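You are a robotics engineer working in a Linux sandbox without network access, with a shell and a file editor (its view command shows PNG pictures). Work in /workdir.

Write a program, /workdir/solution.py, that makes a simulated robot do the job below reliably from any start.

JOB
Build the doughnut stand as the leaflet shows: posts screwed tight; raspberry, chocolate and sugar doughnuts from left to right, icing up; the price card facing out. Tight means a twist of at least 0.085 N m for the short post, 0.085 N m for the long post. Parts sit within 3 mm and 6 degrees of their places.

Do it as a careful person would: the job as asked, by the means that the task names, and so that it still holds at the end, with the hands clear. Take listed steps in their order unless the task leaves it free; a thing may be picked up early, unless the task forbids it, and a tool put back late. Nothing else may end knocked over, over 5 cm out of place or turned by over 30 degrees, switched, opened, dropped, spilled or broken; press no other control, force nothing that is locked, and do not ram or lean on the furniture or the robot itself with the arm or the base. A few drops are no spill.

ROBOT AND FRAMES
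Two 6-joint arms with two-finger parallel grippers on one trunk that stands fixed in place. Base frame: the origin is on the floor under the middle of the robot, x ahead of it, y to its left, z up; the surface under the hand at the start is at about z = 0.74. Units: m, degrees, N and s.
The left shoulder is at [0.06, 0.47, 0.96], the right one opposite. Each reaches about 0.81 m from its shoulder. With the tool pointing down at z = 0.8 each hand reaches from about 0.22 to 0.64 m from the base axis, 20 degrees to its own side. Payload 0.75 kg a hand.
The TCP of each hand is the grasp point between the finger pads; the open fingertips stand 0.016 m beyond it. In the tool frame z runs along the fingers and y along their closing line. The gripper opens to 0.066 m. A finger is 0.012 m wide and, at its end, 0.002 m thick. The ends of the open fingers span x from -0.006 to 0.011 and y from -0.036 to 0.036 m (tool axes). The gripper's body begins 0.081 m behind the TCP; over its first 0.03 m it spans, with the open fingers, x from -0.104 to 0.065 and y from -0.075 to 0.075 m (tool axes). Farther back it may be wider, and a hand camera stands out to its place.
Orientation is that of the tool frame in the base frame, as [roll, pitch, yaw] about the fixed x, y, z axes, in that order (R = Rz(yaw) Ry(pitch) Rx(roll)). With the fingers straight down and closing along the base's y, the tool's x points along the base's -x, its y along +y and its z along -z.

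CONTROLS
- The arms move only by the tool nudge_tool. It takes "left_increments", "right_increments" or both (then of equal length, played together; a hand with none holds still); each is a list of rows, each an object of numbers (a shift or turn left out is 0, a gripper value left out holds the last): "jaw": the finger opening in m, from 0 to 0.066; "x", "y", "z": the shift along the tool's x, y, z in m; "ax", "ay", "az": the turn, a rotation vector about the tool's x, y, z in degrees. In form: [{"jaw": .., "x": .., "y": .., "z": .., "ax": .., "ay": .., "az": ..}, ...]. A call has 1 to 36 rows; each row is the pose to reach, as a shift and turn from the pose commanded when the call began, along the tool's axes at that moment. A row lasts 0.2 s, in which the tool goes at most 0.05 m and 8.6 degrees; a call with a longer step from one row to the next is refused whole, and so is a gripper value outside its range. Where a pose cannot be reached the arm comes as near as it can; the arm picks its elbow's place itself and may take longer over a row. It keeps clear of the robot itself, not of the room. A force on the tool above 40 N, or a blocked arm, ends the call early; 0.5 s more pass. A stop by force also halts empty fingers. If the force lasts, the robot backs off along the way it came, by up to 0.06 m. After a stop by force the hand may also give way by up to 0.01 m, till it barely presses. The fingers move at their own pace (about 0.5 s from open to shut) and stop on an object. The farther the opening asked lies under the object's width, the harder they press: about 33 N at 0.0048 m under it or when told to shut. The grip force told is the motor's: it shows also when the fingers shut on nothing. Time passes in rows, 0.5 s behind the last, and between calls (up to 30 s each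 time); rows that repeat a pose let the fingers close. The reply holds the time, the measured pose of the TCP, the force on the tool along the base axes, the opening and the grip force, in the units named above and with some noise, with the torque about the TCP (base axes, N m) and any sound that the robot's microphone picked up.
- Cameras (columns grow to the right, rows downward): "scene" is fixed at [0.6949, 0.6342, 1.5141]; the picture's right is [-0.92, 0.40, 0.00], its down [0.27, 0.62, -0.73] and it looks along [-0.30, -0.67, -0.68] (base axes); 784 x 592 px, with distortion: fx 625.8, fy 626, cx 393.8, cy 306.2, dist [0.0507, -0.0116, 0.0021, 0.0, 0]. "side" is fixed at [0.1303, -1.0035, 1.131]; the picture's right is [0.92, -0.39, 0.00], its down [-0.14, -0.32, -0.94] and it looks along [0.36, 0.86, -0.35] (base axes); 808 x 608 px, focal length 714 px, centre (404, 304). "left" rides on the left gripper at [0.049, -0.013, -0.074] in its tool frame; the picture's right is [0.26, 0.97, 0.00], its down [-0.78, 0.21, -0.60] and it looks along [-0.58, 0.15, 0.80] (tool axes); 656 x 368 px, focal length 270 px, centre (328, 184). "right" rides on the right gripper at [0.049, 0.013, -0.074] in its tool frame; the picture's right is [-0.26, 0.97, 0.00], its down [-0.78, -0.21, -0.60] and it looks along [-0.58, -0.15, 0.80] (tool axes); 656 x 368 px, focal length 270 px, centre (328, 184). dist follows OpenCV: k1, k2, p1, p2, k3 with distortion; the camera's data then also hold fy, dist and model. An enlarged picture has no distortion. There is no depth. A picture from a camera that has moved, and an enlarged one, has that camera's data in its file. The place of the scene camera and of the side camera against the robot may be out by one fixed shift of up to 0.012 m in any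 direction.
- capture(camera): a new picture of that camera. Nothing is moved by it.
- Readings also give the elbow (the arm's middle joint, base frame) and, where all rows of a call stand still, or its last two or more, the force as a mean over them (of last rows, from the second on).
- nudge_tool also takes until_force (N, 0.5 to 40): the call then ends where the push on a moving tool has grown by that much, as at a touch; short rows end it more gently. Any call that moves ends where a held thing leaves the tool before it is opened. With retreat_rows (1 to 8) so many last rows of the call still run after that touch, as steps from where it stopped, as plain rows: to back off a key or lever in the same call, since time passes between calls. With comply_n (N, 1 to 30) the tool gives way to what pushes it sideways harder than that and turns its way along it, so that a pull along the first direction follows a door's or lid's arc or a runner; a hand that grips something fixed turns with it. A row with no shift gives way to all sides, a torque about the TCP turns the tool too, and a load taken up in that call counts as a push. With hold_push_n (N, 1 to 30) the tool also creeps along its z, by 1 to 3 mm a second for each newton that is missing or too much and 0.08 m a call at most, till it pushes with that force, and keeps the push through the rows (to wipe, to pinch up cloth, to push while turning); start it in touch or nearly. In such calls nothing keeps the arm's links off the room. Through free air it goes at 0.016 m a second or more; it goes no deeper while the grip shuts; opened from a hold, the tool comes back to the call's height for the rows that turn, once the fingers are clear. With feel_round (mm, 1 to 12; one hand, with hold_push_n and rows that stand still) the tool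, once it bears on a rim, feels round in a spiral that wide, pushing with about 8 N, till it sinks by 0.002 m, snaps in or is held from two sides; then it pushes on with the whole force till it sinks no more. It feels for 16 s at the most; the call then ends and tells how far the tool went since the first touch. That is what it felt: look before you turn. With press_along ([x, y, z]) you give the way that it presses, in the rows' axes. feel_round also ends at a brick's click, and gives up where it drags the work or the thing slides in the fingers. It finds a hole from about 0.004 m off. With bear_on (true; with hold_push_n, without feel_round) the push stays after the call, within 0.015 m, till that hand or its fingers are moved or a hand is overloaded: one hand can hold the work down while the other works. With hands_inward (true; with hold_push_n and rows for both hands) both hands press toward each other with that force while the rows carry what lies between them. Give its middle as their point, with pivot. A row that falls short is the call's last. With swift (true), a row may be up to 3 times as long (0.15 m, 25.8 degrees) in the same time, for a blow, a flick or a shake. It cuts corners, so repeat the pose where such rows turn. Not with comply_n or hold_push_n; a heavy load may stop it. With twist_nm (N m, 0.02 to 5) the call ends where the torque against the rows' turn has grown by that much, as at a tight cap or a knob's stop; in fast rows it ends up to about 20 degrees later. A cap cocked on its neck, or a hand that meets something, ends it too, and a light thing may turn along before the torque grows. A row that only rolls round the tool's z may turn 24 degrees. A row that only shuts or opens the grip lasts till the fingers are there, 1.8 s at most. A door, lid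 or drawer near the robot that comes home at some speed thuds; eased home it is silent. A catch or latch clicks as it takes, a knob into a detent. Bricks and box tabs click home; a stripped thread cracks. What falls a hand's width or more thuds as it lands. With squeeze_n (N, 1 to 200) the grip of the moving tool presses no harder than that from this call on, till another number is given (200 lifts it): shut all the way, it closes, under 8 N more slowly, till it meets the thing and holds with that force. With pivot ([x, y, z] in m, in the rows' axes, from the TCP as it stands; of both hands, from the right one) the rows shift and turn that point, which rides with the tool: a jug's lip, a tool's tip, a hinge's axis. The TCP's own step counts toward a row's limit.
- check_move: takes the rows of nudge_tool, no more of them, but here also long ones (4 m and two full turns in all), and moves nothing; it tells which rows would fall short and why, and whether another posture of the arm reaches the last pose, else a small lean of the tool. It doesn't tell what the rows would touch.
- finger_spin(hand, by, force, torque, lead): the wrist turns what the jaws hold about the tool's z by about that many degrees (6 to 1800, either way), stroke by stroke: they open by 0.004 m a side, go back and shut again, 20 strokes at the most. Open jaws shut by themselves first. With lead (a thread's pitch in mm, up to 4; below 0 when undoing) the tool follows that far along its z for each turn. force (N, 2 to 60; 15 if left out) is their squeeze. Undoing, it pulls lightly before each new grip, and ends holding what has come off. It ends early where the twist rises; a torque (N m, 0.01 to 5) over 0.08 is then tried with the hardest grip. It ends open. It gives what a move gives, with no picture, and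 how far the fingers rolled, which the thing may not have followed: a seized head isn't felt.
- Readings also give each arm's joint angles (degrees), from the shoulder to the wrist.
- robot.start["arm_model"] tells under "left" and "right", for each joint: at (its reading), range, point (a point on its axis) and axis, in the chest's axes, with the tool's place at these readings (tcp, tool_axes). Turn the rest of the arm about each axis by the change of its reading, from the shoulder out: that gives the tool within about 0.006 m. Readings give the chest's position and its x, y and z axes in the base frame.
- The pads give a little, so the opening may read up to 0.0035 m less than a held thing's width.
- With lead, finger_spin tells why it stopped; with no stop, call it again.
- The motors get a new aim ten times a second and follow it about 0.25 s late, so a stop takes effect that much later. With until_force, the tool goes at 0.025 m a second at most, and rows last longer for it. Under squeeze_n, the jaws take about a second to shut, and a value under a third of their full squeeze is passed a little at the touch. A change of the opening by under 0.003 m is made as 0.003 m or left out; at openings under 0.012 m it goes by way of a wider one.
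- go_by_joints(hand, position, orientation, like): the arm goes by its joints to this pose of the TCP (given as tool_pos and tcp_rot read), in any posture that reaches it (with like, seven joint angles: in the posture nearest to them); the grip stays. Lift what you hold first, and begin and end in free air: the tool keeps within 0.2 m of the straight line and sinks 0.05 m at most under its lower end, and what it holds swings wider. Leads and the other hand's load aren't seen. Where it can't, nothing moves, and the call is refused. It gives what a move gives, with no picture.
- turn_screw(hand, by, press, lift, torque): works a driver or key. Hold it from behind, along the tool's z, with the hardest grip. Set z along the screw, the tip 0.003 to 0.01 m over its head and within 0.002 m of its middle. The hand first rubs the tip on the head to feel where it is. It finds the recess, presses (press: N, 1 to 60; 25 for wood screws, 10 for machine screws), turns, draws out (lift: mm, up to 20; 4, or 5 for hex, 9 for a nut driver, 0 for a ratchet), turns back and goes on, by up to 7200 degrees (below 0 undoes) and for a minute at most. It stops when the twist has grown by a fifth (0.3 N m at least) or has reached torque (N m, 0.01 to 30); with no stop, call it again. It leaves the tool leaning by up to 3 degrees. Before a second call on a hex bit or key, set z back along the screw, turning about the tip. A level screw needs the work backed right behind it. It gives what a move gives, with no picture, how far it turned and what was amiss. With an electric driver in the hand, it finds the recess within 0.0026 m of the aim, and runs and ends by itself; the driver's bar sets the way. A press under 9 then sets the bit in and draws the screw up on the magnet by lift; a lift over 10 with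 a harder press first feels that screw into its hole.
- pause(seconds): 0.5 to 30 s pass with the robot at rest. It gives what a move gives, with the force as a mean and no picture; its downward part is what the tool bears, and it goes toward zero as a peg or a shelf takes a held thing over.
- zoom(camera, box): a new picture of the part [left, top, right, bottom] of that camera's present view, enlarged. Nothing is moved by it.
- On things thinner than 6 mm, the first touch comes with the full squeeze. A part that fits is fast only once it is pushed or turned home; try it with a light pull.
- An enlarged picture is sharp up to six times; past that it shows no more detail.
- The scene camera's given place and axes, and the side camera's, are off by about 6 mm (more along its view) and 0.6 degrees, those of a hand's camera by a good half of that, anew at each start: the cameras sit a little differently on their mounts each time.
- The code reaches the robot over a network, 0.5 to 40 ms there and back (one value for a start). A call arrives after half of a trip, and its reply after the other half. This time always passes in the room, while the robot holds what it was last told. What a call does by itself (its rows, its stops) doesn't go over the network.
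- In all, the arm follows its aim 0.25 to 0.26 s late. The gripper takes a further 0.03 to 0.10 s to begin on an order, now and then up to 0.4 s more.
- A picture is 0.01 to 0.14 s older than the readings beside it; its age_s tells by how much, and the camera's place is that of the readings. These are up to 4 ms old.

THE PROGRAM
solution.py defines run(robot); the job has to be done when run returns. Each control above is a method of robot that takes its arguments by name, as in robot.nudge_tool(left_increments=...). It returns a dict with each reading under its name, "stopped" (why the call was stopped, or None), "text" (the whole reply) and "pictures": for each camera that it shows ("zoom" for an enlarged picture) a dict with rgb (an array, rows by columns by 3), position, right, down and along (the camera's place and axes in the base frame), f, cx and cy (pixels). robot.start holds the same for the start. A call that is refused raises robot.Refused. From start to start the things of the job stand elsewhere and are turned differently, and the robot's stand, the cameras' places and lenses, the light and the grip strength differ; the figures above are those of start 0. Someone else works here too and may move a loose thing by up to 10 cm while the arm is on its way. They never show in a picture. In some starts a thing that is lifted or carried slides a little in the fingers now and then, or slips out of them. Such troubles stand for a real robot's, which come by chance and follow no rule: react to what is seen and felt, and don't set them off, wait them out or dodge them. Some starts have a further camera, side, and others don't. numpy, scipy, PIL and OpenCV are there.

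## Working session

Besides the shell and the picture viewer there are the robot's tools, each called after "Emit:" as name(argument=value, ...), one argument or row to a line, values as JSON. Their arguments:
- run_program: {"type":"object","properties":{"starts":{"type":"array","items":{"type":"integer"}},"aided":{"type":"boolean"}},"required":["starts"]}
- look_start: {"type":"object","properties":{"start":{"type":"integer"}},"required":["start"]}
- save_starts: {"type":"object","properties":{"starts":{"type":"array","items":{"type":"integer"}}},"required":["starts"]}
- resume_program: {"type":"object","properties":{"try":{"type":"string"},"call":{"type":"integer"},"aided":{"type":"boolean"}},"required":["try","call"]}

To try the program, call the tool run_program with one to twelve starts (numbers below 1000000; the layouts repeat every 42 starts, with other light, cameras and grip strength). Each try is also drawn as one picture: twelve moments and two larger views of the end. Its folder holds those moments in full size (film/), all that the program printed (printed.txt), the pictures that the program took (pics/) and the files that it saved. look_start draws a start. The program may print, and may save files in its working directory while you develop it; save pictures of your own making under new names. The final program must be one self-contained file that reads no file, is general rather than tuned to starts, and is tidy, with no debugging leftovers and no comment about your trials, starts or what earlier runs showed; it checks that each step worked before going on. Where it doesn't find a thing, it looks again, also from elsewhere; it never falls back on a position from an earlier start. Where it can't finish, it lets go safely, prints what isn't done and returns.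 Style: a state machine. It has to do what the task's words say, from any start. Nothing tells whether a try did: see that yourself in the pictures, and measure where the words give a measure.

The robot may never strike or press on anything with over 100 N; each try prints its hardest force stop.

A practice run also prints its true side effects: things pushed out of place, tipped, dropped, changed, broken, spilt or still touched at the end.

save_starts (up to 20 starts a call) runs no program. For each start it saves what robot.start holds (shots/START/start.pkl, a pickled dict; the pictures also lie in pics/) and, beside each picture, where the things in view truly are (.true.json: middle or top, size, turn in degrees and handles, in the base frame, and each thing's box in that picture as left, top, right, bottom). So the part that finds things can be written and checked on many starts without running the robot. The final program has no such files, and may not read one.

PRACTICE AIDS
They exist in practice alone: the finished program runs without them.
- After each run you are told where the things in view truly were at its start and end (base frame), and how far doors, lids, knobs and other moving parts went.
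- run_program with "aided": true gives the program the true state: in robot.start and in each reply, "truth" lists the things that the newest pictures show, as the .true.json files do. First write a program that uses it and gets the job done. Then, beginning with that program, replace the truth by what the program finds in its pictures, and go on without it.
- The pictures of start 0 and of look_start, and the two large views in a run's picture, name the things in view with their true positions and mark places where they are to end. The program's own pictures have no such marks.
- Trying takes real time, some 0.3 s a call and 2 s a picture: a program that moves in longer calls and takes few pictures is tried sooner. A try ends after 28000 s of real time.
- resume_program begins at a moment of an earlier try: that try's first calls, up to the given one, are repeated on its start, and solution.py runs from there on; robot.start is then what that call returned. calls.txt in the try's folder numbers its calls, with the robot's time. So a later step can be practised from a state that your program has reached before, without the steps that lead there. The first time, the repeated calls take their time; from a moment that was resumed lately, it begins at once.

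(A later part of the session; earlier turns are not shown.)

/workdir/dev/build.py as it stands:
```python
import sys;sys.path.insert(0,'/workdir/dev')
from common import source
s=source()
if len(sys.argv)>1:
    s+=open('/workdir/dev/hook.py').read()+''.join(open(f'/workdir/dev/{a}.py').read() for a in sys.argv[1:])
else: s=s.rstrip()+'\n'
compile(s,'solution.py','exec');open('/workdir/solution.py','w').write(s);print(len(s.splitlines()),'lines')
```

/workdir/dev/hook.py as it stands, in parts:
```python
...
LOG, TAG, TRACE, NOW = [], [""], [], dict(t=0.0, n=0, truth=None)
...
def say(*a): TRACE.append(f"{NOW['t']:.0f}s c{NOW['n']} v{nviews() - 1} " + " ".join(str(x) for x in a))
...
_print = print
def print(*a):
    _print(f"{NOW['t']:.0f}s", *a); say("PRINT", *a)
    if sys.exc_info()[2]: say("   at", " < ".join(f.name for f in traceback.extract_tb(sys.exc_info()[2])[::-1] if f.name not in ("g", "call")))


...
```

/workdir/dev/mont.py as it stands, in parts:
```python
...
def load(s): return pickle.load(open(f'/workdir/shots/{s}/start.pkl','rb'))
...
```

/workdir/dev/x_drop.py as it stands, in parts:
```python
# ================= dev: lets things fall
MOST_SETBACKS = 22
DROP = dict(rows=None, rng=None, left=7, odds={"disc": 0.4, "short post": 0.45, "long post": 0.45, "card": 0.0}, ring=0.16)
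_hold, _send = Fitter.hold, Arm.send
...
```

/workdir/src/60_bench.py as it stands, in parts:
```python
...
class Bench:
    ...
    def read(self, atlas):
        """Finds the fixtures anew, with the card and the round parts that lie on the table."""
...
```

```bash
cd /workdir/dev && cat common.py | head -60; python3 - <<'E'
import pickle,numpy as np
L=pickle.load(open('/workdir/runs/038_start14/log.pkl','rb'))
for e in L:
    if e['kind']=='call' and (236<=e['n']<=243 or 302<=e['n']<=307 or 363<=e['n']<=369):
        r=e['reply']; 
        rows=e['kw'].get('left_increments')
        d=[x for x in (e['truth'] or []) if 'disc' in x['name'] and x['centre'][1]>0.38]
        print(e['n'],e['name'],len(rows) if rows else '',r.get('t'),r.get('left_tool_pos'),r.get('left_opening'),r.get('left_grip_force'),(r.get('stopped') or '')[:30],[(x['centre'],x.get('tilt')) for x in d], {k:v for k,v in e['kw'].items() if 'incr' not in k})
E
```

```text
import glob,pickle,sys,json,os
import numpy as np
np.set_printoptions(precision=2,suppress=True,linewidth=200)
def source(parts=None):
    return ''.join(open(f).read() for f in sorted(glob.glob('/workdir/src/*.py')) if parts is None or int(os.path.basename(f)[:2])<=parts)
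def lib(g,parts=None):
    src=source(parts);open('/tmp/sol_lib.py','w').write(src);exec(compile(src,'/tmp/sol_lib.py','exec'),g)
class Stub:
    class Refused(Exception):pass
    def __init__(s,n):s.start=pickle.load(open(f'/workdir/shots/{n}/start.pkl','rb'))
TRUTH=pickle.load(open('/workdir/dev/truth.pkl','rb'))

import cv2
class Run:
    """A logged try: views rebuilt offline."""
    def __init__(s,path,g,own_errors=True):
        s.path=path if '/' in path else f'/workdir/runs/{path}' if os.path.isdir(f'/workdir/runs/{path}') else sorted(glob.glob(f'/workdir/runs/{path}*'))[-1]
        s.log=pickle.load(open(s.path+'/log.pkl','rb'));s.n=int(s.path.split('start')[-1]);s.g=g
        s.robot=Stub(s.n%42 if s.n%42<32 else 0)
        s.entries=[e for e in s.log if e['kind']=='view'];s.notes=[e for e in s.log if e['kind']=='note'];s.calls=[e for e in s.log if e['kind']=='call']
        s.arms={h:g['Arm'](s.robot,h) for h in('left','right')}
        for h,a in s.arms.items():
            es=[e for e in s.entries if e['hand']==h]
            if es:a.errors=es[-1]['errors'].copy()
    def rgb(s,i):return cv2.imdecode(np.frombuffer(s.entries[i]['png'],np.uint8),1)[...,::-1].copy()
    def view(s,i,then=False):
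        e=s.entries[i];a=s.arms[e['hand']] if e['hand'] else None
        if a:
            a.q=e['q'];a.opening=e['opening'];a.table_tint=e['tint']
            if then:a.errors=e['errors'].copy()
        v=s.g['View'](dict(e['meta'],rgb=s.rgb(i)),a);v.index=i;return v
    def tagged(s,tag):return [e['index'] for e in s.entries if e['tag']==tag]
def sheet(ims,out,cols=3,w=520,labels=None):
    res=[]
    for k,im in enumerate(ims):
        im=np.asarray(im)
        if im.ndim==2:im=np.dstack([np.clip(im*255 if im.dtype!=np.uint8 else im,0,255).astype(np.uint8)]*3)
        im=cv2.resize(im[...,::-1].copy(),(w,int(im.shape[0]*w/im.shape[1])),interpolation=cv2.INTER_AREA if im.shape[1]>w else cv2.INTER_CUBIC)
        cv2.putText(im,str(labels[k] if labels else k),(4,14),0,0.5,(0,255,255),1);res.append(im)
    rows=[]
    for i in range(0,len(res),cols):
        r=res[i:i+cols];h=max(x.shape[0] for x in r)
        rows.append(np.hstack([np.pad(x,((0,h-x.shape[0]),(0,0),(0,0))) for x in r]+[np.zeros((h,w,3),np.uint8)]*(cols-len(r))))
    cv2.imwrite('/workdir/out/'+out,np.vstack(rows))
236 capture  None None None None  [([0.505, 0.433, 0.744], 0)] {'camera': 'left'}
237 nudge_tool 4 388.8 [0.5049, 0.4344, 0.7642] 0.066 0.0  [([0.505, 0.433, 0.744], 0)] {}
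238 nudge_tool 4 390.1 [0.507, 0.4343, 0.7587] 0.066 0.1  [([0.505, 0.433, 0.744], 0)] {}
239 nudge_tool 5 391.7 [0.5072, 0.4346, 0.7588] 0.0554 33.1  [([0.505, 0.433, 0.745], 0)] {'squeeze_n': 200}
240 nudge_tool 5 393.2 [0.5061, 0.4347, 0.7837] 0.0554 32.8  [([0.504, 0.433, 0.77], 0)] {}
241 capture  None None None None  [([0.504, 0.433, 0.77], 0)] {'camera': 'left'}
242 nudge_tool 18 395.5 [0.509, 0.3978, 0.8607] 0.0 26.3 stopped in row 6 (left hand):  [([0.507, 0.433, 0.744], 0)] {}
243 pause  397.0 [0.509, 0.3978, 0.8607] 0.0 25.3  [([0.507, 0.433, 0.744], 0)] {'seconds': 1.0}
302 nudge_tool 1 486.3 [0.5096, 0.4353, 0.7595] 0.066 0.0  [([0.507, 0.433, 0.744], 0)] {}
303 nudge_tool 1 487.0 [0.51, 0.4337, 0.7589] 0.066 0.0  [([0.507, 0.433, 0.744], 0)] {}
304 nudge_tool 1 487.7 [0.5089, 0.4344, 0.7583] 0.066 0.0  [([0.507, 0.433, 0.744], 0)] {}
305 nudge_tool 5 489.3 [0.509, 0.434, 0.7585] 0.0566 32.8  [([0.507, 0.433, 0.745], 0)] {'squeeze_n': 200}
306 nudge_tool 5 490.7 [0.5131, 0.4342, 0.7855] 0.0 25.5 stopped in row 5 (left hand):  [([0.507, 0.433, 0.744], 0)] {}
307 pause  492.2 [0.5129, 0.4339, 0.7859] 0.0 25.1  [([0.507, 0.433, 0.744], 0)] {'seconds': 1.0}
363 capture  None None None None  [([0.507, 0.433, 0.744], 0)] {'camera': 'left'}
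364 nudge_tool 4 580.8 [0.5071, 0.4344, 0.7654] 0.066 0.1  [([0.507, 0.433, 0.744], 0)] {}
365 nudge_tool 4 582.1 [0.5089, 0.4341, 0.7592] 0.066 0.0  [([0.507, 0.433, 0.744], 0)] {}
366 nudge_tool 5 583.6 [0.5096, 0.4341, 0.759] 0.0564 32.6  [([0.508, 0.433, 0.745], 0)] {'squeeze_n': 200}
367 nudge_tool 5 585.1 [0.5107, 0.4343, 0.7844] 0.0564 33.2  [([0.509, 0.433, 0.77], 0)] {}
368 capture  None None None None  [([0.509, 0.433, 0.77], 0)] {'camera': 'left'}
369 nudge_tool 10 587.8 [0.5023, 0.2903, 0.8597] 0.0557 30.5  [] {}
```

```bash
cd /workdir && cat src/58_things.py src/60_bench.py
```

```text
# ---------------------------------------------------------------- the loose parts
def post_shape(length):
    """The wooden part of a post, above its brass ferrule."""
    dome = [(POST_RADIUS * np.cos(a), length + POST_RADIUS * (np.sin(a) - 1)) for a in np.radians([0, 20, 40, 60, 80])]
    return lathe([(POST_RADIUS, FERRULE)] + dome, 32)


def rate_disc(view):
    return 1 - np.maximum(view.ground, ramp(view.light, 0.8, 1.1)), 1 - view.dark


def rate_ring(view):
    return 1 - view.ground, np.maximum(view.plain, view.dark)


def rate_post(view):
    return view.warm * (1 - view.brass) * ramp(view.light, 0.25, 0.4), np.ones_like(view.warm)


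def rate_card(view):
    body = ramp(view.light, 0.95, 0.75) * (1 - view.ground) * ramp(view.warmth, 0.25, 0.15)
    width = int(view.focal / 40) | 1
    return cv2.morphologyEx(body, cv2.MORPH_CLOSE, np.ones((width, width), np.uint8)), 1 - body


def rate_rack(view):
    return view.warm, view.ground


DISC_SHAPE = lathe([(DISC_RADIUS, 0.0), (DISC_RADIUS, DISC_HEIGHT - 0.0008), (DISC_RADIUS - 0.0008, DISC_HEIGHT)])
# A doughnut's coating makes its outline sit a little high.
RING_SHAPE = lathe([(0.019 + 0.0095 * np.cos(a), 0.0015 + RING_HEIGHT / 2 * (1 + np.sin(a)))
                    for a in np.radians(np.arange(-90, 91, 15))])
CARD_SHAPE = block(np.r_[-CARD[:2] / 2, 0.0], np.r_[CARD[:2] / 2, CARD[2]])
RACK_SHAPE = block(np.r_[-RACK[:2] / 2, 0.002], np.r_[RACK[:2] / 2, RACK[2]])
# For each kind of part: its shape, its rating, its radius and height, its width in the grip, the squeeze it takes.
KINDS = {"disc": (DISC_SHAPE, rate_disc, DISC_RADIUS, DISC_HEIGHT, (0.053, 0.061), 200),
         "card": (CARD_SHAPE, rate_card, CARD[1] / 2, CARD[2], (0.001, 0.005), 200)}
KINDS.update({name: (RING_SHAPE, rate_ring, RING_RADIUS, RING_HEIGHT, (0.044, 0.060), 3.0) for name in FLAVOURS})
KINDS.update({name: (post_shape(length), rate_post, POST_RADIUS, length, (0.011, 0.016), 200)
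              for name, length in POST_LENGTHS.items()})
PAD = 0.008 * UP    # where the pads hold a post or the card, in the tool frame


class Thing:
    """A part, with its origin in the middle of its foot."""

    def __init__(self, kind, frame):
        self.kind, self.pose = kind, frame
        self.moves = self.setbacks = 0
        self.shape, self.rate, self.radius, self.height, self.grip_range, self.squeeze = KINDS[kind]

    @property
    def place(self):
        return self.pose[:3, 3]

    @property
    def middle(self):
        return apply(self.pose, self.height / 2 * UP)

    @property
    def is_upright(self):
        return self.pose[2, 2] > np.cos(np.radians(15.0))

    @property
    def is_round(self):
        return self.kind == "disc" or self.kind in FLAVOURS

    @property
    def open_jaw(self):
        return WIDE_OPEN if self.is_round else 0.036

    @property
    def release_jaw(self):
        return WIDE_OPEN if self.is_round else 2 * self.radius + 0.012

    def obstacle(self):
        if self.kind == "card":
            return prism(self.place, self.place[2] + self.height, (CARD[0] / 2, 0.0), self.radius, heading(self.pose[:3, 0]))
        axis = self.pose[:3, 2]
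        slant = np.hypot(axis[0], axis[1])
        top = self.middle[2] + self.height / 2 * abs(axis[2]) + self.radius * slant
        return prism(self.middle, top, (self.height / 2 * slant, 0.0), self.radius, heading(axis))

    def grip_rotations(self, tilt):
        """The tool rotations with this tilt against the part's axis in which the pads lie square on it."""
        if self.kind == "card":
            return [tool_rotation(heading(self.pose[:3, 0]) + turn, tilt) for turn in (0, 180)]
        slant = np.eye(3) if self.is_upright else self.pose[:3, :3]
        return [slant @ tool_rotation(azimuth, tilt) for azimuth in range(0, 360, 10)]

    def grip_pose(self, rotation):
        """The tool pose with this rotation at which the pads lie on the part."""
        if self.is_round:
            depth, gap = (0.004, 0.002) if self.kind == "disc" else (0.007, 0.003)
            tilt = np.radians(lean(rotation[:, 2] @ self.pose[:3, :3]))
            pad, height = FINGERTIP - depth * UP, gap + depth * np.cos(tilt) + 0.0055 * np.sin(tilt)
        elif self.is_upright:
            pad, height = PAD, self.height - (0.008 if self.kind == "card" else 0.012)
        else:
            pad, height = FINGERTIP - 0.0035 * UP, self.height - 0.016
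        return pose(apply(self.pose, height * UP) - rotation @ pad, rotation)

    def in_grip(self, tool):
        """The part's pose in the tool frame once the pads have centred it and set it square."""
        held = inverse(tool) @ self.pose
        axis, across = held[:3, 2] * (1, 0, 1) / np.hypot(held[0, 2], held[2, 2]), np.array([0.0, np.sign(held[1, 1]), 0.0])
        height = (PAD - held[:3, 3]) @ axis
        return pose(apply(held, height * UP) * (1, 0, 1) - height * axis, np.column_stack([np.cross(across, axis), across, axis]))

    def hull_points(self):
        """A few points all over the part, in its own frame."""
        if self.kind == "card":
            return block(CARD_SHAPE.min(0), CARD_SHAPE.max(0), 0.02)
        return lathe([(self.radius, z) for z in np.linspace(0, self.height, int(self.height / 0.02) + 2)], 10)

    def is_clear(self, points):
        """Which points have an outline to go by: a disc's wall mirrors the ground, and holders hide a part's foot."""
        return points[:, 2] > (-1.0 if self.kind in FLAVOURS else {"disc": 0.007, "card": 0.014}.get(self.kind, 0.03))

    def fit(self, views, guess, spread, rough=True):
        """The part's pose and its support. A doughnut's topping makes its outline too ragged for a narrow search."""
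        reaches = (0.012, 0.005, 0.003) if self.kind in FLAVOURS else (0.012, 0.005, 0.002, 0.0015)
        return fit_shape(views, self.shape, guess, spread, self.rate, reaches[0 if rough else 1:], keep=self.is_clear)

    def fit_fallen(self, views):
        """The pose and the support of a part that may lie on something or lean on it."""
        if not self.is_round:
            return self.fit(views, self.pose, (0.006, 0.006, 0.006, 8.0, 8.0, 0.01))
        guesses = [from_twist(np.r_[self.middle + rise * UP, slant, 0.0]) @ pose(-self.height / 2 * UP)
                   for rise in (0.0, 0.012) for slant in ((0, 0), (28, 0), (-28, 0), (0, 28), (0, -28))]
        return max((self.fit(views, guess, (0.01, 0.01, 0.01, 15.0, 15.0, 0.01)) for guess in guesses), key=lambda fit: fit[1])

    def fit_held(self, view, held):
        """The part's pose in the tool frame and its support; between the pads it can only slide and swing."""
        shape, swings, keep = apply(held, self.shape) - PAD, (0,), None
        if self.kind in FLAVOURS:
            middle = shape.mean(0)
            shape = middle + (shape - middle) * (1.025, (view.opening + 0.0025) / (2 * RING_RADIUS), 1.0)
            spread = (0.0015, 0.0002, 0.0002, 0.03, 0.1, 0.01)
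        elif self.kind == "disc":
            spread, keep = (0.003, 0.001, 0.0005, 0.3, 0.6, 0.01), lambda points: self.is_clear(apply(inverse(held), points + PAD))
        else:
            spread, swings = (0.002, 0.0005, 0.001, 1.0, 4.0, 1.0), (0, 6, -6, 12, -12, 18, -18, 26, -26, 34, -34)
        best, best_support = held, 0.0
        for swing in swings:
            found, support = fit_shape([view], shape, pose(PAD, rot_y(swing)), spread, self.rate, (0.006, 0.002, 0.001),
                                       frame=lambda _: view.arm.mount(), keep=keep)
            if support > best_support + 0.03:
                best, best_support = found @ pose(-PAD) @ held, support
            if best_support > 0.9:
                break
        return best, best_support


def top_ring(view, foot, counts):
    """Seen from straight above a stack with this foot: how many doughnuts it has, and the top one, if there is one."""
    fits = [fit_shape([view], RING_SHAPE, shifted(foot, RING_HEIGHT * (count - 1) * UP), (0.004, 0.004, 0.02, 0.01, 0.01, 0.01),
                      rate_ring, (0.007, 0.003)) for count in counts]
    found, support = max(fits, key=lambda fit: fit[1])
    icing = view.project(apply(found, lathe([(radius, 0.019) for radius in (0.014, 0.018, 0.022)], 36)))[None]
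    light, crimson, warm = (view.sample(rating, icing).mean() for rating in (view.light, view.crimson, view.warm))
    if warm < 0.6:
        return 0, None
    if support < 0.55:
        raise Setback("the doughnut on the post does not show clearly")
    return max(1, round((found[2, 3] - foot[2, 3]) / RING_HEIGHT) + 1), Thing(flavour_of(light, crimson), found)


def card_slide(view, held):
    """How far the held card has slid along its length, by the near end of its top edge; its faces only mirror."""
    end, steps = np.sign(held[0, 0]), np.arange(-0.009, 0.009, 0.0001)
    lines = [[(end * (CARD[0] / 2 + step), y, CARD[2]) for step in steps] for y in (-0.0006, 0.0, 0.0006)]
    light = view.sample(view.light, view.project(apply(held, lines), view.arm.mount())).mean(0)
    rise = ndimage.gaussian_filter1d(np.log(light + 0.15), 4, order=1)
    peaks = (rise >= ndimage.maximum_filter1d(rise, 15)) & (rise > 0.4 * rise.max())
    return end * steps[np.argmax(peaks)]


# ---------------------------------------------------------------- what is known of the table
SURVEY_SPOTS = ((0.33, 0.55), (0.50, 0.58), (0.66, 0.52), (0.68, 0.28), (0.50, 0.32), (0.33, 0.28),
                (0.33, 0.02), (0.50, 0.04), (0.66, 0.02))
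FLOORS = (TABLE + 0.002, TABLE + 0.014, MARBLE, MARBLE + 0.012)     # the heights at which a fallen part is sought
BLANKET = prism((0.5, 0.0), 0.875, (2.0, 2.0))              # covers all that stands on the table, but the leaflet
FAR_SIDE = prism((1.11, 0.0), 1.05, (0.5, 1.0), slope=0.3)  # covers the leaflet, wherever it stands


def box_on_table(frame, size):
    return prism(frame[:3, 3], TABLE + size[2], size[:2] / 2, yaw=heading(frame[:3, 0]))


def footprint_gap(places, obstacle):
    """The level distance from places to an obstacle's foot."""
    points = np.concatenate([places[..., :2], np.full(places.shape[:-1] + (1,), TABLE - 1.0)], -1)
    return clearance(points[..., None, :], [np.r_[obstacle[:8], 0.0]])


class Bench:
    """The table with all that is on it, and how far the stand is built."""

    def __init__(self, arms):
        self.stand, self.things = Stand(arms), []
        self.rack = self.holder = self.leaflet = self.tray = self.margins = None
        self.built = [[], [], []]                   # the kinds of the parts on each stud, from the bottom up
        self.turns = [0.0, 0.0, 0.0]                # how far each post has been turned
        self.twists = [0.0, 0.0, 0.0]               # the twist that each post was felt to withstand
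        self.card_in_slot = self.inspected = False
        self.offsets = [0.0, 0.0, 0.0]              # how far each top doughnut lay off its post's middle at the end
        self.unchecked = None                       # the stud whose stack has changed since it was last seen

    def stack_top(self, stud):
        """The height at which the next doughnut comes to lie on this stud."""
        return MARBLE + DISC_HEIGHT + RING_HEIGHT * sum(kind in FLAVOURS for kind in self.built[stud])

    def fixtures(self):
        behind = apply(self.leaflet, (0.1, 0.0, 0.0))
        leaflet = prism(behind, TABLE + LEAFLET[1], (0.1, LEAFLET[0] / 2), yaw=heading(self.leaflet[:3, 0]),
                        slope=LEAFLET_LEAN)
        return [leaflet, box_on_table(self.rack, RACK), box_on_table(self.holder, HOLDER + 0.008 * UP), self.tray]

    def stand_obstacles(self):
        yaw = heading(self.stand.pose[:3, 0])
        parts = [prism(self.stand.pose[:3, 3], MARBLE, SLAB[:2] / 2, yaw=yaw),
                 prism(self.stand.place(SLOT), MARBLE + (CARD[2] if self.card_in_slot else BRASS[2]),
                       BRASS[:2] / 2, yaw=yaw)]
        for stud, kinds in enumerate(self.built):
            place = self.stand.place(STUDS[stud])
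            height = DISC_HEIGHT + POST_LENGTHS[POSTS[stud]] + 0.002 if len(kinds) > 1 else STUD_HEIGHT
            parts.append(prism(place, MARBLE + height, radius=POST_RADIUS if len(kinds) > 1 else 0.003))
            if kinds:
                parts.append(prism(place, self.stack_top(stud), radius=RING_RADIUS))
        return parts

    def obstacles(self, but=(), under=None):
        """All that stands on the table, but the given things and what lies under the given place."""
        if self.holder is None:
            return TRUNK + [BLANKET, FAR_SIDE]
        parts = TRUNK + self.fixtures() + self.stand_obstacles() + [thing.obstacle() for thing in self.things if thing not in but]
        return [part for part in parts if under is None or part[2] > under[2] + 0.002 or footprint_gap(under, part) > -0.002]

    def floor_at(self, place):
        """The height of what a round part rests on here; half way at the tray's edge."""
        if footprint_gap(np.asarray(place), self.stand_obstacles()[0]) < 0:
            return MARBLE
        return TABLE + (TRAY - TABLE) * ramp(footprint_gap(np.asarray(place), self.tray), 0.024, -0.004)

    def lies_flat(self, thing):
        """Whether a round part lies level on the bare table or tray, clear of all that it could lean on."""
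        gaps = [footprint_gap(thing.place, part) for part in self.obstacles(but=[thing]) if part is not self.tray]
        return thing.pose[2, 2] > 0.998 and min(gaps) > 0.024 and not -0.008 < footprint_gap(thing.place, self.tray) < 0.028

    def wanted(self, kind):
        return PART_COUNTS[kind] - sum(kinds.count(kind) for kinds in self.built)

    def loose(self, kind):
        """The surest sightings of a kind, no more of them than are still wanted."""
        return [thing for thing in self.things if thing.kind == kind][:self.wanted(kind)]

    def missing(self, kind):
        return self.wanted(kind) - len(self.loose(kind))

    def strays(self):
        """The parts that lie awry, or on the base."""
        return [thing for kind in PART_COUNTS for thing in self.loose(kind)
                if kind != "card" and (not thing.is_upright or self.floor_at(thing.place) == MARBLE)]

    def open_floor(self):
        """The cells of the map where a loose part can be."""
        behind = apply(inverse(self.leaflet), np.dstack([MAP, np.zeros(MAP.shape[:2])]))[..., 0]
        return (self.margins > 0) & (behind < 0.2)

    def read(self, atlas):
        """Finds the fixtures anew, with the card and the round parts that lie on the table."""
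        if self.tray is None:
            self.leaflet, self.margins = spot_leaflet(atlas), table_margins(atlas)
        self.tray = spot_tray(atlas)
        allowed = self.open_floor() & (footprint_gap(MAP, self.stand_obstacles()[0]) > 0.01)
        self.read_rack(atlas, allowed)
        allowed &= footprint_gap(MAP, box_on_table(self.rack, RACK)) > 0.012
        sightings = spot_round_things(atlas, allowed)
        self.read_holder(atlas, allowed, sightings)
        self.things = [Thing(kind, pose(np.r_[place, self.floor_at(place)])) for kind, place, _ in sightings
                       if footprint_gap(place, box_on_table(self.holder, HOLDER)) > 0.012]
        if not self.card_in_slot:
            self.things.append(Thing("card", self.holder @ pose((0.0, 0.0, HOLDER_FLOOR))))

    def read_posts(self, atlas):
        """Sees which posts stand in the rack, and which stand loose on their studs."""
        feet = [self.rack @ pose((x, 0.0, RACK_FLOOR)) for x in RACK_HOLES]
        self.things += [Thing(kind, foot) for foot in feet for kind in [atlas.post_at(foot[:3, 3])] if kind]
        for stud, kinds in enumerate(self.built):
            if kinds and not self.twists[stud]:
                stands = atlas.post_at(self.stand.place(STUDS[stud] + THREAD_START * UP)) is not None
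                kinds[1:], self.turns[stud] = [POSTS[stud]] * stands, self.turns[stud] * stands

    def seek(self, kind, views):
        """The likeliest sightings of a part that has fallen or has been put aside."""
        tall = self.stand_obstacles()[1:] + [thing.obstacle() for thing in self.things if thing.kind in POSTS]
        known = tall + self.fixtures()[1:3]
        atlas = Atlas(views, [prism_points(part, self.floor_at(part[:2]), 0.003) for part in known])
        allowed = self.open_floor() & (np.min([footprint_gap(MAP, part) for part in known], axis=0) > 0.003)
        for thing in self.things:
            allowed &= flat_distance(MAP, thing.place) > (0.035 if kind in POSTS else 0.025)
        if kind in POSTS:
            place, score = spot_standing_post(atlas, allowed)
            foot = np.r_[place, self.floor_at(place)]
            sightings = [(pose(foot), score * (atlas.post_at(foot) == kind))]
            sightings += [spot_lying_post(atlas, POST_LENGTHS[kind], floor, allowed) for floor in FLOORS]
        else:
            sightings = [(pose(np.r_[place, floor]), score) for floor in FLOORS
                         for seen, place, score in spot_round_things(atlas, allowed, floor, "plain", 0.3)
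                         if (seen == "disc") == (kind == "disc")]
        return [Thing(kind, frame) for frame, score in sorted(sightings, key=lambda sighting: -sighting[1])[:3] if score > 0.3]

    def read_rack(self, atlas, allowed):
        guess, score = spot_block(RACK, *(atlas.layer(rating, TABLE + RACK[2]) for rating in ("warm", "ground")), allowed)
        if score < 0.55:
            raise Setback("the rack of posts is not in sight")
        self.rack = fit_shape(atlas.nearest(guess[:3, 3], 6), RACK_SHAPE, guess, (0.01, 0.01, 0.0002, 0.01, 0.01, 4),
                              rate_rack, (0.012, 0.005, 0.003))[0]

    def read_holder(self, atlas, allowed, sightings):
        likely = allowed * (1.0 if self.holder is None else flat_distance(MAP, self.holder[:3, 3]) < 0.13)
        for _, place, score in sightings:
            likely = likely * (1 - 0.5 * ramp(score, 0.8, 0.9) * (flat_distance(MAP, place) < 0.04))
        warm, ground = (atlas.layer(rating, TABLE + HOLDER[2]) for rating in ("warm", "ground"))
        holder, score = spot_block(HOLDER, np.maximum(warm, 0.8 * (1 - ground)), ground, likely)
        if score > 0.55:
            self.holder = holder
        elif self.holder is None:
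            raise Setback("the card's holder is not in sight")
```

```bash
cd /workdir && python3 - <<'E'
s=open('dev/hook.py').read()
s=s.replace('''    _print(f"{NOW['t']:.0f}s", *a); say("PRINT", *a)''','''    NOW["p"] = NOW.get("p", 0) + 1
    if NOW["p"] <= 4 or not str(a[0]).startswith("Setback"): _print(f"{NOW['t']:.0f}s", str(a[0])[:400 if "Traceback" in str(a[0]) else 110].replace("\\n", " "))
    say("PRINT", *a)''')
open('dev/hook.py','w').write(s)
s=open('dev/x_drop.py').read()
s=s.replace("MOST_SETBACKS = 22","MOST_SETBACKS = 10").replace("left=7","left=4").replace('"disc": 0.4, "short post": 0.45, "long post": 0.45','"disc": 0.25, "short post": 0.3, "long post": 0.3').replace("ring=0.16","ring=0.15")
open('dev/x_drop.py','w').write(s)
E
python3 dev/build.py x_drop; cat src/65_plan.py
```

```text
2747 lines
# ---------------------------------------------------------------- planning: how to take a part and how to put it
APPROACH, UPRIGHT_REACH, MOST_MOVES = 0.065, 0.567, 5
TILTS = (0, 10, 20, 30, 38, 45, 50)
SLAB_SPOTS = block((-0.12, -0.03, 0.0), (0.12, 0.05, 0.0), 0.03)


def awkwardness(arm, tools, opening, obstacles, caution=1.0):
    """What it costs to pass through these tool poses; infinite if it cannot be done with the due margins."""
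    joints = [arm.joints_for(tool) for tool in tools]
    if any(q is None for q in joints):
        return np.inf
    spare = np.minimum(joints - JOINT_LOW - (0, 0, 6, 0, 0, 0), JOINT_HIGH - joints).min()
    if spare < 2.0 * caution:
        return np.inf
    points = hand_points(opening)
    placed = np.array([apply(tool, points) for tool in tools])
    room = clearance(placed, obstacles).min()
    if room < 0.003 * caution or placed[..., 2].min() < TABLE - 0.001 or placed[:, :len(HAND_BODY), 2].min() < TABLE + 0.014:
        return np.inf
    return (4 * ramp(room, 0.016, 0.003) ** 2 + 2 * ramp(spare, 16.0, 2.0)
            + abs(joints[0][3]) / 60 + abs(joints[0][5]) / 150)


def cheapest(options):
    """Of (cost, choice) pairs the one that costs least; (inf, None) if none can be done."""
    return min((option for option in options if option[0] < np.inf), key=lambda option: option[0],
               default=(np.inf, None))


def plan_pick(arm, bench, thing, tilt, without=(), caution=1.0):
    """The cost and the tool rotation of the best grip on a part with this tilt, maybe without some of its neighbours."""
    obstacles = bench.obstacles(but=(thing, *without), under=thing.place)

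    def option(rotation):
        grip = thing.grip_pose(rotation)
        tools = [grip @ pose((0.0, 0.0, -back)) for back in (0.0, 0.02, APPROACH)] + [shifted(grip, 0.04 * UP)]
        return awkwardness(arm, tools, thing.open_jaw, obstacles, caution) + 4 * abs(rotation[2, 1]), rotation

    return cheapest(map(option, thing.grip_rotations(tilt)))


def unseen_marble(arm, tool, stand):
    """The share of the marble that the hand's camera misses from this tool pose."""
    local = apply(inverse(tool @ arm.mount()), stand.place(SLAB_SPOTS))
    return np.mean(np.any(np.abs(local[:, :2]) * HAND_FOCAL > local[:, 2:] * HAND_PICTURE / 2, axis=1))


def plan_glance(arm, bench):
    """A tool pose close to the present one from which more of the marble shows."""
    obstacles = bench.obstacles()
    tools = [shifted(arm.tool, (x, y, 0.03)) @ pose(rotation=rot_y(tilt))
             for x in (-0.03, 0.0, 0.03) for y in (-0.03, 0.0, 0.03) for tilt in (0, 10)]
    return cheapest((awkwardness(arm, [tool], arm.opening, obstacles) + 30 * unseen_marble(arm, tool, bench.stand), tool)
                    for tool in tools if clearance(apply(tool, moving_points(arm)), obstacles) > 0.01)[1]


def plan_put(arm, bench, thing, held, target, hover, on_stand=True, caution=1.0):
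    """The cost and the tool pose of the best way to lower a held part on to the target from hover above it.

    A doughnut may be let go a little above its place, where the hand would meet the post's top.
    """
    obstacles = bench.obstacles(but=[thing], under=target[:3, 3])

    def option(spin):
        tool = target @ pose(rotation=rot_z(spin)) @ inverse(held)
        above = shifted(tool, hover * UP)
        unseen = unseen_marble(arm, above, bench.stand) if on_stand else 0.0
        for drop in (0.0, 0.006, 0.012, 0.018) if on_stand and thing.kind in FLAVOURS else (0.0,):
            low = shifted(tool, drop * UP)
            tools = [low, shifted(low, 0.02 * UP), shifted(low, 0.05 * UP), above, low @ pose((0.0, 0.0, -0.04))]
            cost = awkwardness(arm, tools, thing.release_jaw, obstacles, caution)
            yield cost + drop / 0.006 + 3 * unseen, low
            if cost < 2.0:
                return

    spins = (0,) if thing.kind == "card" else range(0, 360, 10)
    return cheapest(choice for spin in spins for choice in option(spin))


def fitting_tilts(thing):
    """The tilts of the hand with which a part can be fitted."""
    return (0, -12, 12, 24) if thing.kind == "card" else TILTS[:2] if thing.kind == "disc" else TILTS[:-1]


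def ferry_tilts(thing):
    """The tilts of the hand against a part with which it can be set down upright."""
    return TILTS if thing.is_upright else TILTS + (-15, -30) if thing.is_round else (45, 55, 65, 75, -45, -55, -65)


def plan_fitting(arm, bench, thing, target, hover):
    """The cost and the tool rotation of a grip with which a part can go straight to its place on the stand."""
    def option(tilt):
        cost, rotation = plan_pick(arm, bench, thing, tilt)
        if rotation is not None:
            held = thing.in_grip(thing.grip_pose(rotation))
            cost += abs(tilt) / 12 + 3 * (tilt > 30) + plan_put(arm, bench, thing, held, target, hover)[0]
        return cost, rotation

    return cheapest(map(option, fitting_tilts(thing) if thing.is_upright else ()))


def best_fitting(arm, bench, thing, target, hover):
    """What fitting a round part would cost if it lay handy for this arm."""
    return min(tilt / 12 + plan_put(arm, bench, thing, inverse(thing.grip_pose(tool_rotation(0, tilt))) @ thing.pose,
                                    target, hover)[0] for tilt in TILTS[:3])


def plan_overhead(arms, bench, eye, working):
    """The arm and the tool pose that bring a camera to this place, looking down; best the arm that is at work."""
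    obstacles = bench.obstacles()

    def option(arm, rotation):
        tool = pose(eye - rotation @ arm.mount()[:3, 3], rotation)
        cost = awkwardness(arm, [tool], WIDE_OPEN, obstacles) + 3 * unseen_marble(arm, tool, bench.stand)
        return cost + 4 * (arm is not working), (arm, tool)

    return cheapest(option(arm, tool_rotation(azimuth, tilt))
                    for arm in arms for azimuth in range(0, 360, 15) for tilt in (-17, -24, -31))[1]


def plan_regrip(arms, bench, ring, working):
    """The arm and the tool pose with which a doughnut on its post can be gripped, if need be by its upper part."""
    obstacles = bench.obstacles(under=ring.place)

    def option(arm, rotation, rise):
        grip = shifted(ring.grip_pose(rotation), rise * UP)
        tools = [grip, shifted(grip, 0.02 * UP), shifted(grip, 0.05 * UP), grip @ pose((0.0, 0.0, -0.04))]
        cost = awkwardness(arm, tools, WIDE_OPEN, obstacles, 0.6) + 3 * unseen_marble(arm, tools[-1], bench.stand)
        return cost + lean(rotation[:, 2]) / 15 + rise / 0.004 + 2 * (arm is not working), (arm, grip)

    return cheapest(option(arm, tool_rotation(azimuth, tilt), rise) for arm in arms for tilt in TILTS
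                    for azimuth in range(0, 360, 15) for rise in (0.001, 0.005))[1]


class Spots:
    """The free spots for a part, each with how ill it suits the arm that is to take the part from there."""

    def __init__(self, bench, thing, receiver, keep_off=()):
        self.bench, self.thing, self.receiver, self.grip_costs = bench, thing, receiver, {}
        others = [part for part in bench.obstacles(but=[thing]) if part is not bench.tray] + list(keep_off)
        gap = np.min([footprint_gap(MAP, part) for part in others], axis=0)
        away, span = flat_distance(MAP, thing.place), flat_distance(MAP, receiver.shoulder)
        free = (gap > 0.042) & (bench.margins > 0.05) & (np.abs(footprint_gap(MAP, bench.tray)) > 0.04)
        strains = 25 * np.maximum(span - 0.56, 0.0) + 4 * ramp(gap, 0.09, 0.042) ** 2 + 2 * away
        self.strains = np.where(free & (away > 0.04), strains, np.inf)

    def grip_cost(self, spot):
        key, moved = tuple(spot[:2, 3]), Thing(self.thing.kind, spot)
        if key not in self.grip_costs:
            self.grip_costs[key] = 15.0
            for tilt in TILTS:
                if plan_pick(self.receiver, self.bench, moved, tilt, without=[self.thing])[1] is not None:
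                    self.grip_costs[key] = tilt / 12 + 6 * (tilt not in fitting_tilts(moved)[:4])
                    break
        return self.grip_costs[key]

    def best(self, arm, held, tries=10):
        """The cost and the pose of the best spot on which this arm can set the part down, as it holds it."""
        reach = 0.575 + HAND_LENGTH * np.sin(np.radians(lean(held[:3, 2])))
        strains, best = np.where(flat_distance(MAP, arm.shoulder) < reach, self.strains, np.inf), (np.inf, None)
        for _ in range(tries):
            place, strain = peak_of(-strains)
            if -strain + 1.0 >= best[0]:
                break
            spot = pose(np.r_[place, self.bench.floor_at(place)])
            cost = plan_put(arm, self.bench, self.thing, held, spot, 0.04, on_stand=False)[0] - strain
            if cost < best[0]:
                best = cheapest([best, (cost + self.grip_cost(spot), spot)])
            strains[flat_distance(MAP, place) < 0.03] = np.inf
        return best


def plan_ferry(arms, bench, thing, receiver, keep_off=(), caution=1.0):
    """How to move a part to a free spot that suits the receiving arm: arm, tool rotation and spot."""
    spots = Spots(bench, thing, receiver, keep_off)

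    def option(arm, tilt):
        cost, rotation = plan_pick(arm, bench, thing, tilt, caution=caution)
        if rotation is None:
            return np.inf, None
        put, spot = spots.best(arm, thing.in_grip(thing.grip_pose(rotation)))
        return cost + put + abs(tilt) / 20, (arm, rotation, spot)

    return cheapest(option(arm, tilt) for arm in arms for tilt in ferry_tilts(thing))


def nearest_arm(arms, place):
    return min(arms, key=lambda arm: flat_distance(arm.shoulder, place))


def plan_clearing(arms, bench, thing, caution):
    """The cost of a ferry for a neighbour that keeps the hands from this part, and the neighbour with that ferry."""
    def ease(without):
        return min(plan_pick(arm, bench, thing, tilt, without=without, caution=caution)[0]
                   for arm in arms for tilt in ferry_tilts(thing))

    def option(other):
        keep_off = [prism(thing.place, TABLE, radius=0.12)]
        cost, plan = plan_ferry(arms, bench, other, nearest_arm(arms, other.place), keep_off, caution)
        return cost + 10 * other.moves, plan and (other, *plan)

    in_the_way = sorted((other for other in bench.things if other is not thing and other.kind != "card"
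                         and flat_distance(other.place, thing.place) < 0.16),
                        key=lambda other: -flat_distance(other.place, thing.place))
    for other in list(in_the_way):
        if ease([rest for rest in in_the_way if rest is not other]) < np.inf:
            in_the_way.remove(other)
    return cheapest(map(option, in_the_way)) if ease(in_the_way) < np.inf else (np.inf, None)


def plan_detour(arms, bench, things, receiver):
    """A ferry that brings one of these parts within the receiving arm's grasp; with narrow margins if need be."""
    for caution in (1.0, 0.1):
        options = [(cost + 3 * thing.moves, (thing, *plan)) for thing in things if thing.kind != "card" and thing.moves < MOST_MOVES
                   for cost, plan in [plan_ferry(arms, bench, thing, receiver, caution=caution)] if plan]
        ferry = cheapest(options or [plan_clearing(arms, bench, thing, caution) for thing in things])[1]
        if ferry is not None:
            return ferry
    return None


# ---------------------------------------------------------------- planning: how to drag the base into reach
# Places on the table and the slab's turn are complex numbers here.
DRAG_STEP, DRAG_RADIUS = 0.01, 0.11     # the radius sets how readily the slab turns when it is pulled
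DRAG_GRIPS = [(turn, tilt) for tilt in (0, 20, 35) for turn in (90, -90, 60, -60, 120, -120)]
SLAB_RIM = np.array([x + 1j * y for x, y, _ in block(-SLAB / 2, SLAB / 2, 0.03)
                     if np.isclose(abs(x), SLAB[0] / 2) or np.isclose(abs(y), SLAB[1] / 2)])
SLAB_RIM = np.unique(SLAB_RIM)


def planar(points):
    return np.asarray(points)[..., 0] + 1j * np.asarray(points)[..., 1]


def out_of_reach(centre, turn, leaflet):
    """By how much the slab lies too far off, or too near the leaflet or the trunk, to be worked on.

    One of the hands has to stand upright over each stud, and the left one has to bring the posts and the card.
    """
    places = centre[..., None] + turn[..., None] * planar(np.vstack([STUDS, SLOT]))
    left, right = (np.abs(places - planar(SHOULDERS[hand])) for hand in ("left", "right"))
    ahead = ((planar(leaflet[:3, 3]) - places) / planar(leaflet[:3, 0])).real
    return np.max([np.minimum(left, right) - UPRIGHT_REACH, left - (0.65, 0.65, 0.65, 0.575), 0.08 - ahead,
                   0.235 - places.real], axis=(0, -1))


def dragged(centre, turn, stud, way, steps=20):
    """The slab's centres and turns, a step apart, while a stud is pulled the given way."""
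    centres, turns = [], []
    for _ in range(steps):
        lever = turn * stud
        turn = turn * np.exp(1j * (np.conj(lever) * way).imag * DRAG_STEP / (DRAG_RADIUS ** 2 + np.abs(lever) ** 2))
        centre = centre + lever + way * DRAG_STEP - turn * stud
        centres.append(centre)
        turns.append(turn)
    return np.stack(centres, -1), np.stack(turns, -1)


def drag_grip(arms, bench, stud, shift):
    """The arm and the tool pose with which a stud is best pulled; it closes along the way, or nearly so."""
    obstacles = bench.obstacles(under=bench.stand.place(STUDS[stud] + STUD_HEIGHT * UP))

    def option(arm, turn, tilt):
        rotation = tool_rotation(heading(shift) + turn, tilt)
        tips = bench.stand.place(STUDS[stud]) + (0.003 + 0.0055 * np.sin(np.radians(tilt))) * UP
        grip = pose(tips + 0.005 * UP - rotation @ (FINGERTIP - 0.005 * UP), rotation)
        tools = [shifted(grip, part * shift + rise * UP) for part in (0.0, 0.5, 1.0) for rise in (0.0, 0.05)]
        return awkwardness(arm, tools, 0.03, obstacles) + tilt / 15 + abs(abs(turn) - 90) / 20, (arm, grip)

    return cheapest(option(arm, *grip) for arm in arms for grip in DRAG_GRIPS)[1]


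class DragSearch:
    """Seeks up to four drags that bring the base into reach, keeping a margin to all that has to stay put."""

    def __init__(self, arms, bench, margin, overhang):
        self.arms, self.bench, self.margin = arms, bench, margin
        self.start = planar(bench.stand.pose[:3, 3]), planar(bench.stand.pose[:3, 0])
        self.gaps = np.min([footprint_gap(MAP, part) for part in bench.fixtures()] + [bench.margins + margin + overhang], axis=0)
        self.things = [thing for thing in bench.things if thing.is_round]
        self.places = planar(np.reshape([thing.place for thing in self.things], (-1, 3)))
        self.studs, self.ways = np.broadcast_arrays(planar(STUDS)[:, None], np.exp(1j * np.radians(np.arange(0, 360, 15))))
        x, y, yaw = np.mgrid[-35:36, -35:36, -36:37]
        centres, turns = self.start[0] + 0.01 * (x + 1j * y), self.start[1] * np.exp(1j * np.radians(5 * yaw))
        goals = np.array([self.arrived(*row) & (self.room(*row) >= margin) for row in zip(centres, turns)])
        self.to_go = 0.01 * ndimage.distance_transform_edt(~goals)

    def arrived(self, centres, turns):
        return out_of_reach(centres, turns, self.bench.leaflet) < -0.008

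    def room(self, centres, turns):
        rim = centres[..., None] + turns[..., None] * SLAB_RIM
        return at_place(self.gaps, np.stack([rim.real, rim.imag], -1)).min(-1)

    def nearness(self, centres, turns):
        local = (self.places - centres[..., None]) / turns[..., None]
        return np.hypot(np.maximum(np.abs(local.real) - SLAB[0] / 2, 0), np.maximum(np.abs(local.imag) - SLAB[1] / 2, 0))

    def cell(self, centre, turn):
        shift = (centre - self.start[0]) / 0.01
        return tuple(np.clip(np.rint([shift.real + 35, shift.imag + 35, np.angle(turn / self.start[1], deg=True) / 5 + 36]),
                             0, np.array(self.to_go.shape) - 1).astype(int))

    def grippable(self, starts, ends):
        """Whether one arm with one grip reaches both ends of a pull."""
        can = np.zeros(ends.shape, bool)
        for arm in self.arms:
            for turn, tilt in DRAG_GRIPS:
                wrist = planar(arm.shoulder) + HAND_LENGTH * np.sin(np.radians(tilt)) * self.ways * np.exp(1j * np.radians(turn))
                can |= (np.abs(starts - wrist) < 0.575)[..., None] & (np.abs(ends - wrist[..., None]) < 0.575)
        return can

    def expand(self, cost, centre, turn, swept, route):
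        """All that one more drag leads to, each with whether it is in reach."""
        centres, turns = dragged(centre, turn, self.studs, self.ways)
        here = np.array([centre]), np.array([turn])
        free = self.room(centres, turns) >= min(self.margin, self.room(*here)[0] - 0.001)
        free = np.logical_and.accumulate(free, axis=-1) & self.grippable(centre + turn * self.studs, centres + turns * self.studs[..., None])
        free[..., 0] = False
        met = self.nearness(centres, turns) < np.minimum(RING_RADIUS + 0.014, self.nearness(*here)[0] - 0.002)
        met = np.logical_or.accumulate(met, axis=-2)
        costs = cost + 1 + 8 * DRAG_STEP * np.arange(centres.shape[-1]) + 1.2 * (met & ~swept).sum(-1)
        arrived = self.arrived(centres, turns)
        for index in map(tuple, np.argwhere(free)):
            run = np.s_[index[0], index[1], :index[2] + 1]
            leg = (index[0], self.ways[index[:2]], centres[run], turns[run], met[index])
            yield arrived[index], (costs[index], centres[index], turns[index], swept | met[index], route + [leg])

    def routes(self):
        """Routes into reach, the cheapest first. A leg is a stud, a way, the slab's poses and the parts it meets."""
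        frontier, plans, visited = [(0.0, *self.start, np.zeros(len(self.things), bool), [])], [], set()
        for _ in range(4):
            reached = [entry for node in frontier for entry in self.expand(*node)]
            plans += [node for arrived, node in reached if arrived]
            bound, frontier = min((node[0] for node in plans), default=np.inf), []
            underway = [(self.cell(*node[1:3]), node) for arrived, node in reached if not arrived and node[0] + 1 < bound]
            for cell, node in sorted(underway, key=lambda entry: entry[1][0] + 45 * self.to_go[entry[0]]):
                if len(frontier) < 60 and tuple(np.array(cell) // 2) not in visited:
                    visited.add(tuple(np.array(cell) // 2))
                    frontier.append(node)
        return [node[-1] for node in sorted(plans, key=lambda node: node[0])]


def plan_drag(arms, bench):
    """The next drag: the arm, its grip, the shift, the loose parts in its way, and the lane of the whole route."""
    for margin, overhang in ((0.016, -0.008), (0.008, 0.01), (0.003, 0.04)):
        search = DragSearch(arms, bench, margin, overhang)
        for route in search.routes()[:200]:
            stud, way, centres, _, met = route[0]
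            shift = DRAG_STEP * len(centres) / np.ceil(len(centres) / 10) * np.array([way.real, way.imag, 0.0])
            grip = drag_grip(arms, bench, stud, shift)
            if grip is not None:
                lane = [prism((centre.real, centre.imag), MARBLE, SLAB[:2] / 2, yaw=np.angle(turn, deg=True))
                        for leg in route for centre, turn in zip(leg[2][::-2], leg[3][::-2])]
                return *grip, shift, [search.things[k] for k in np.flatnonzero(met)], lane
    raise Setback("there is no way to drag the base into reach")
```

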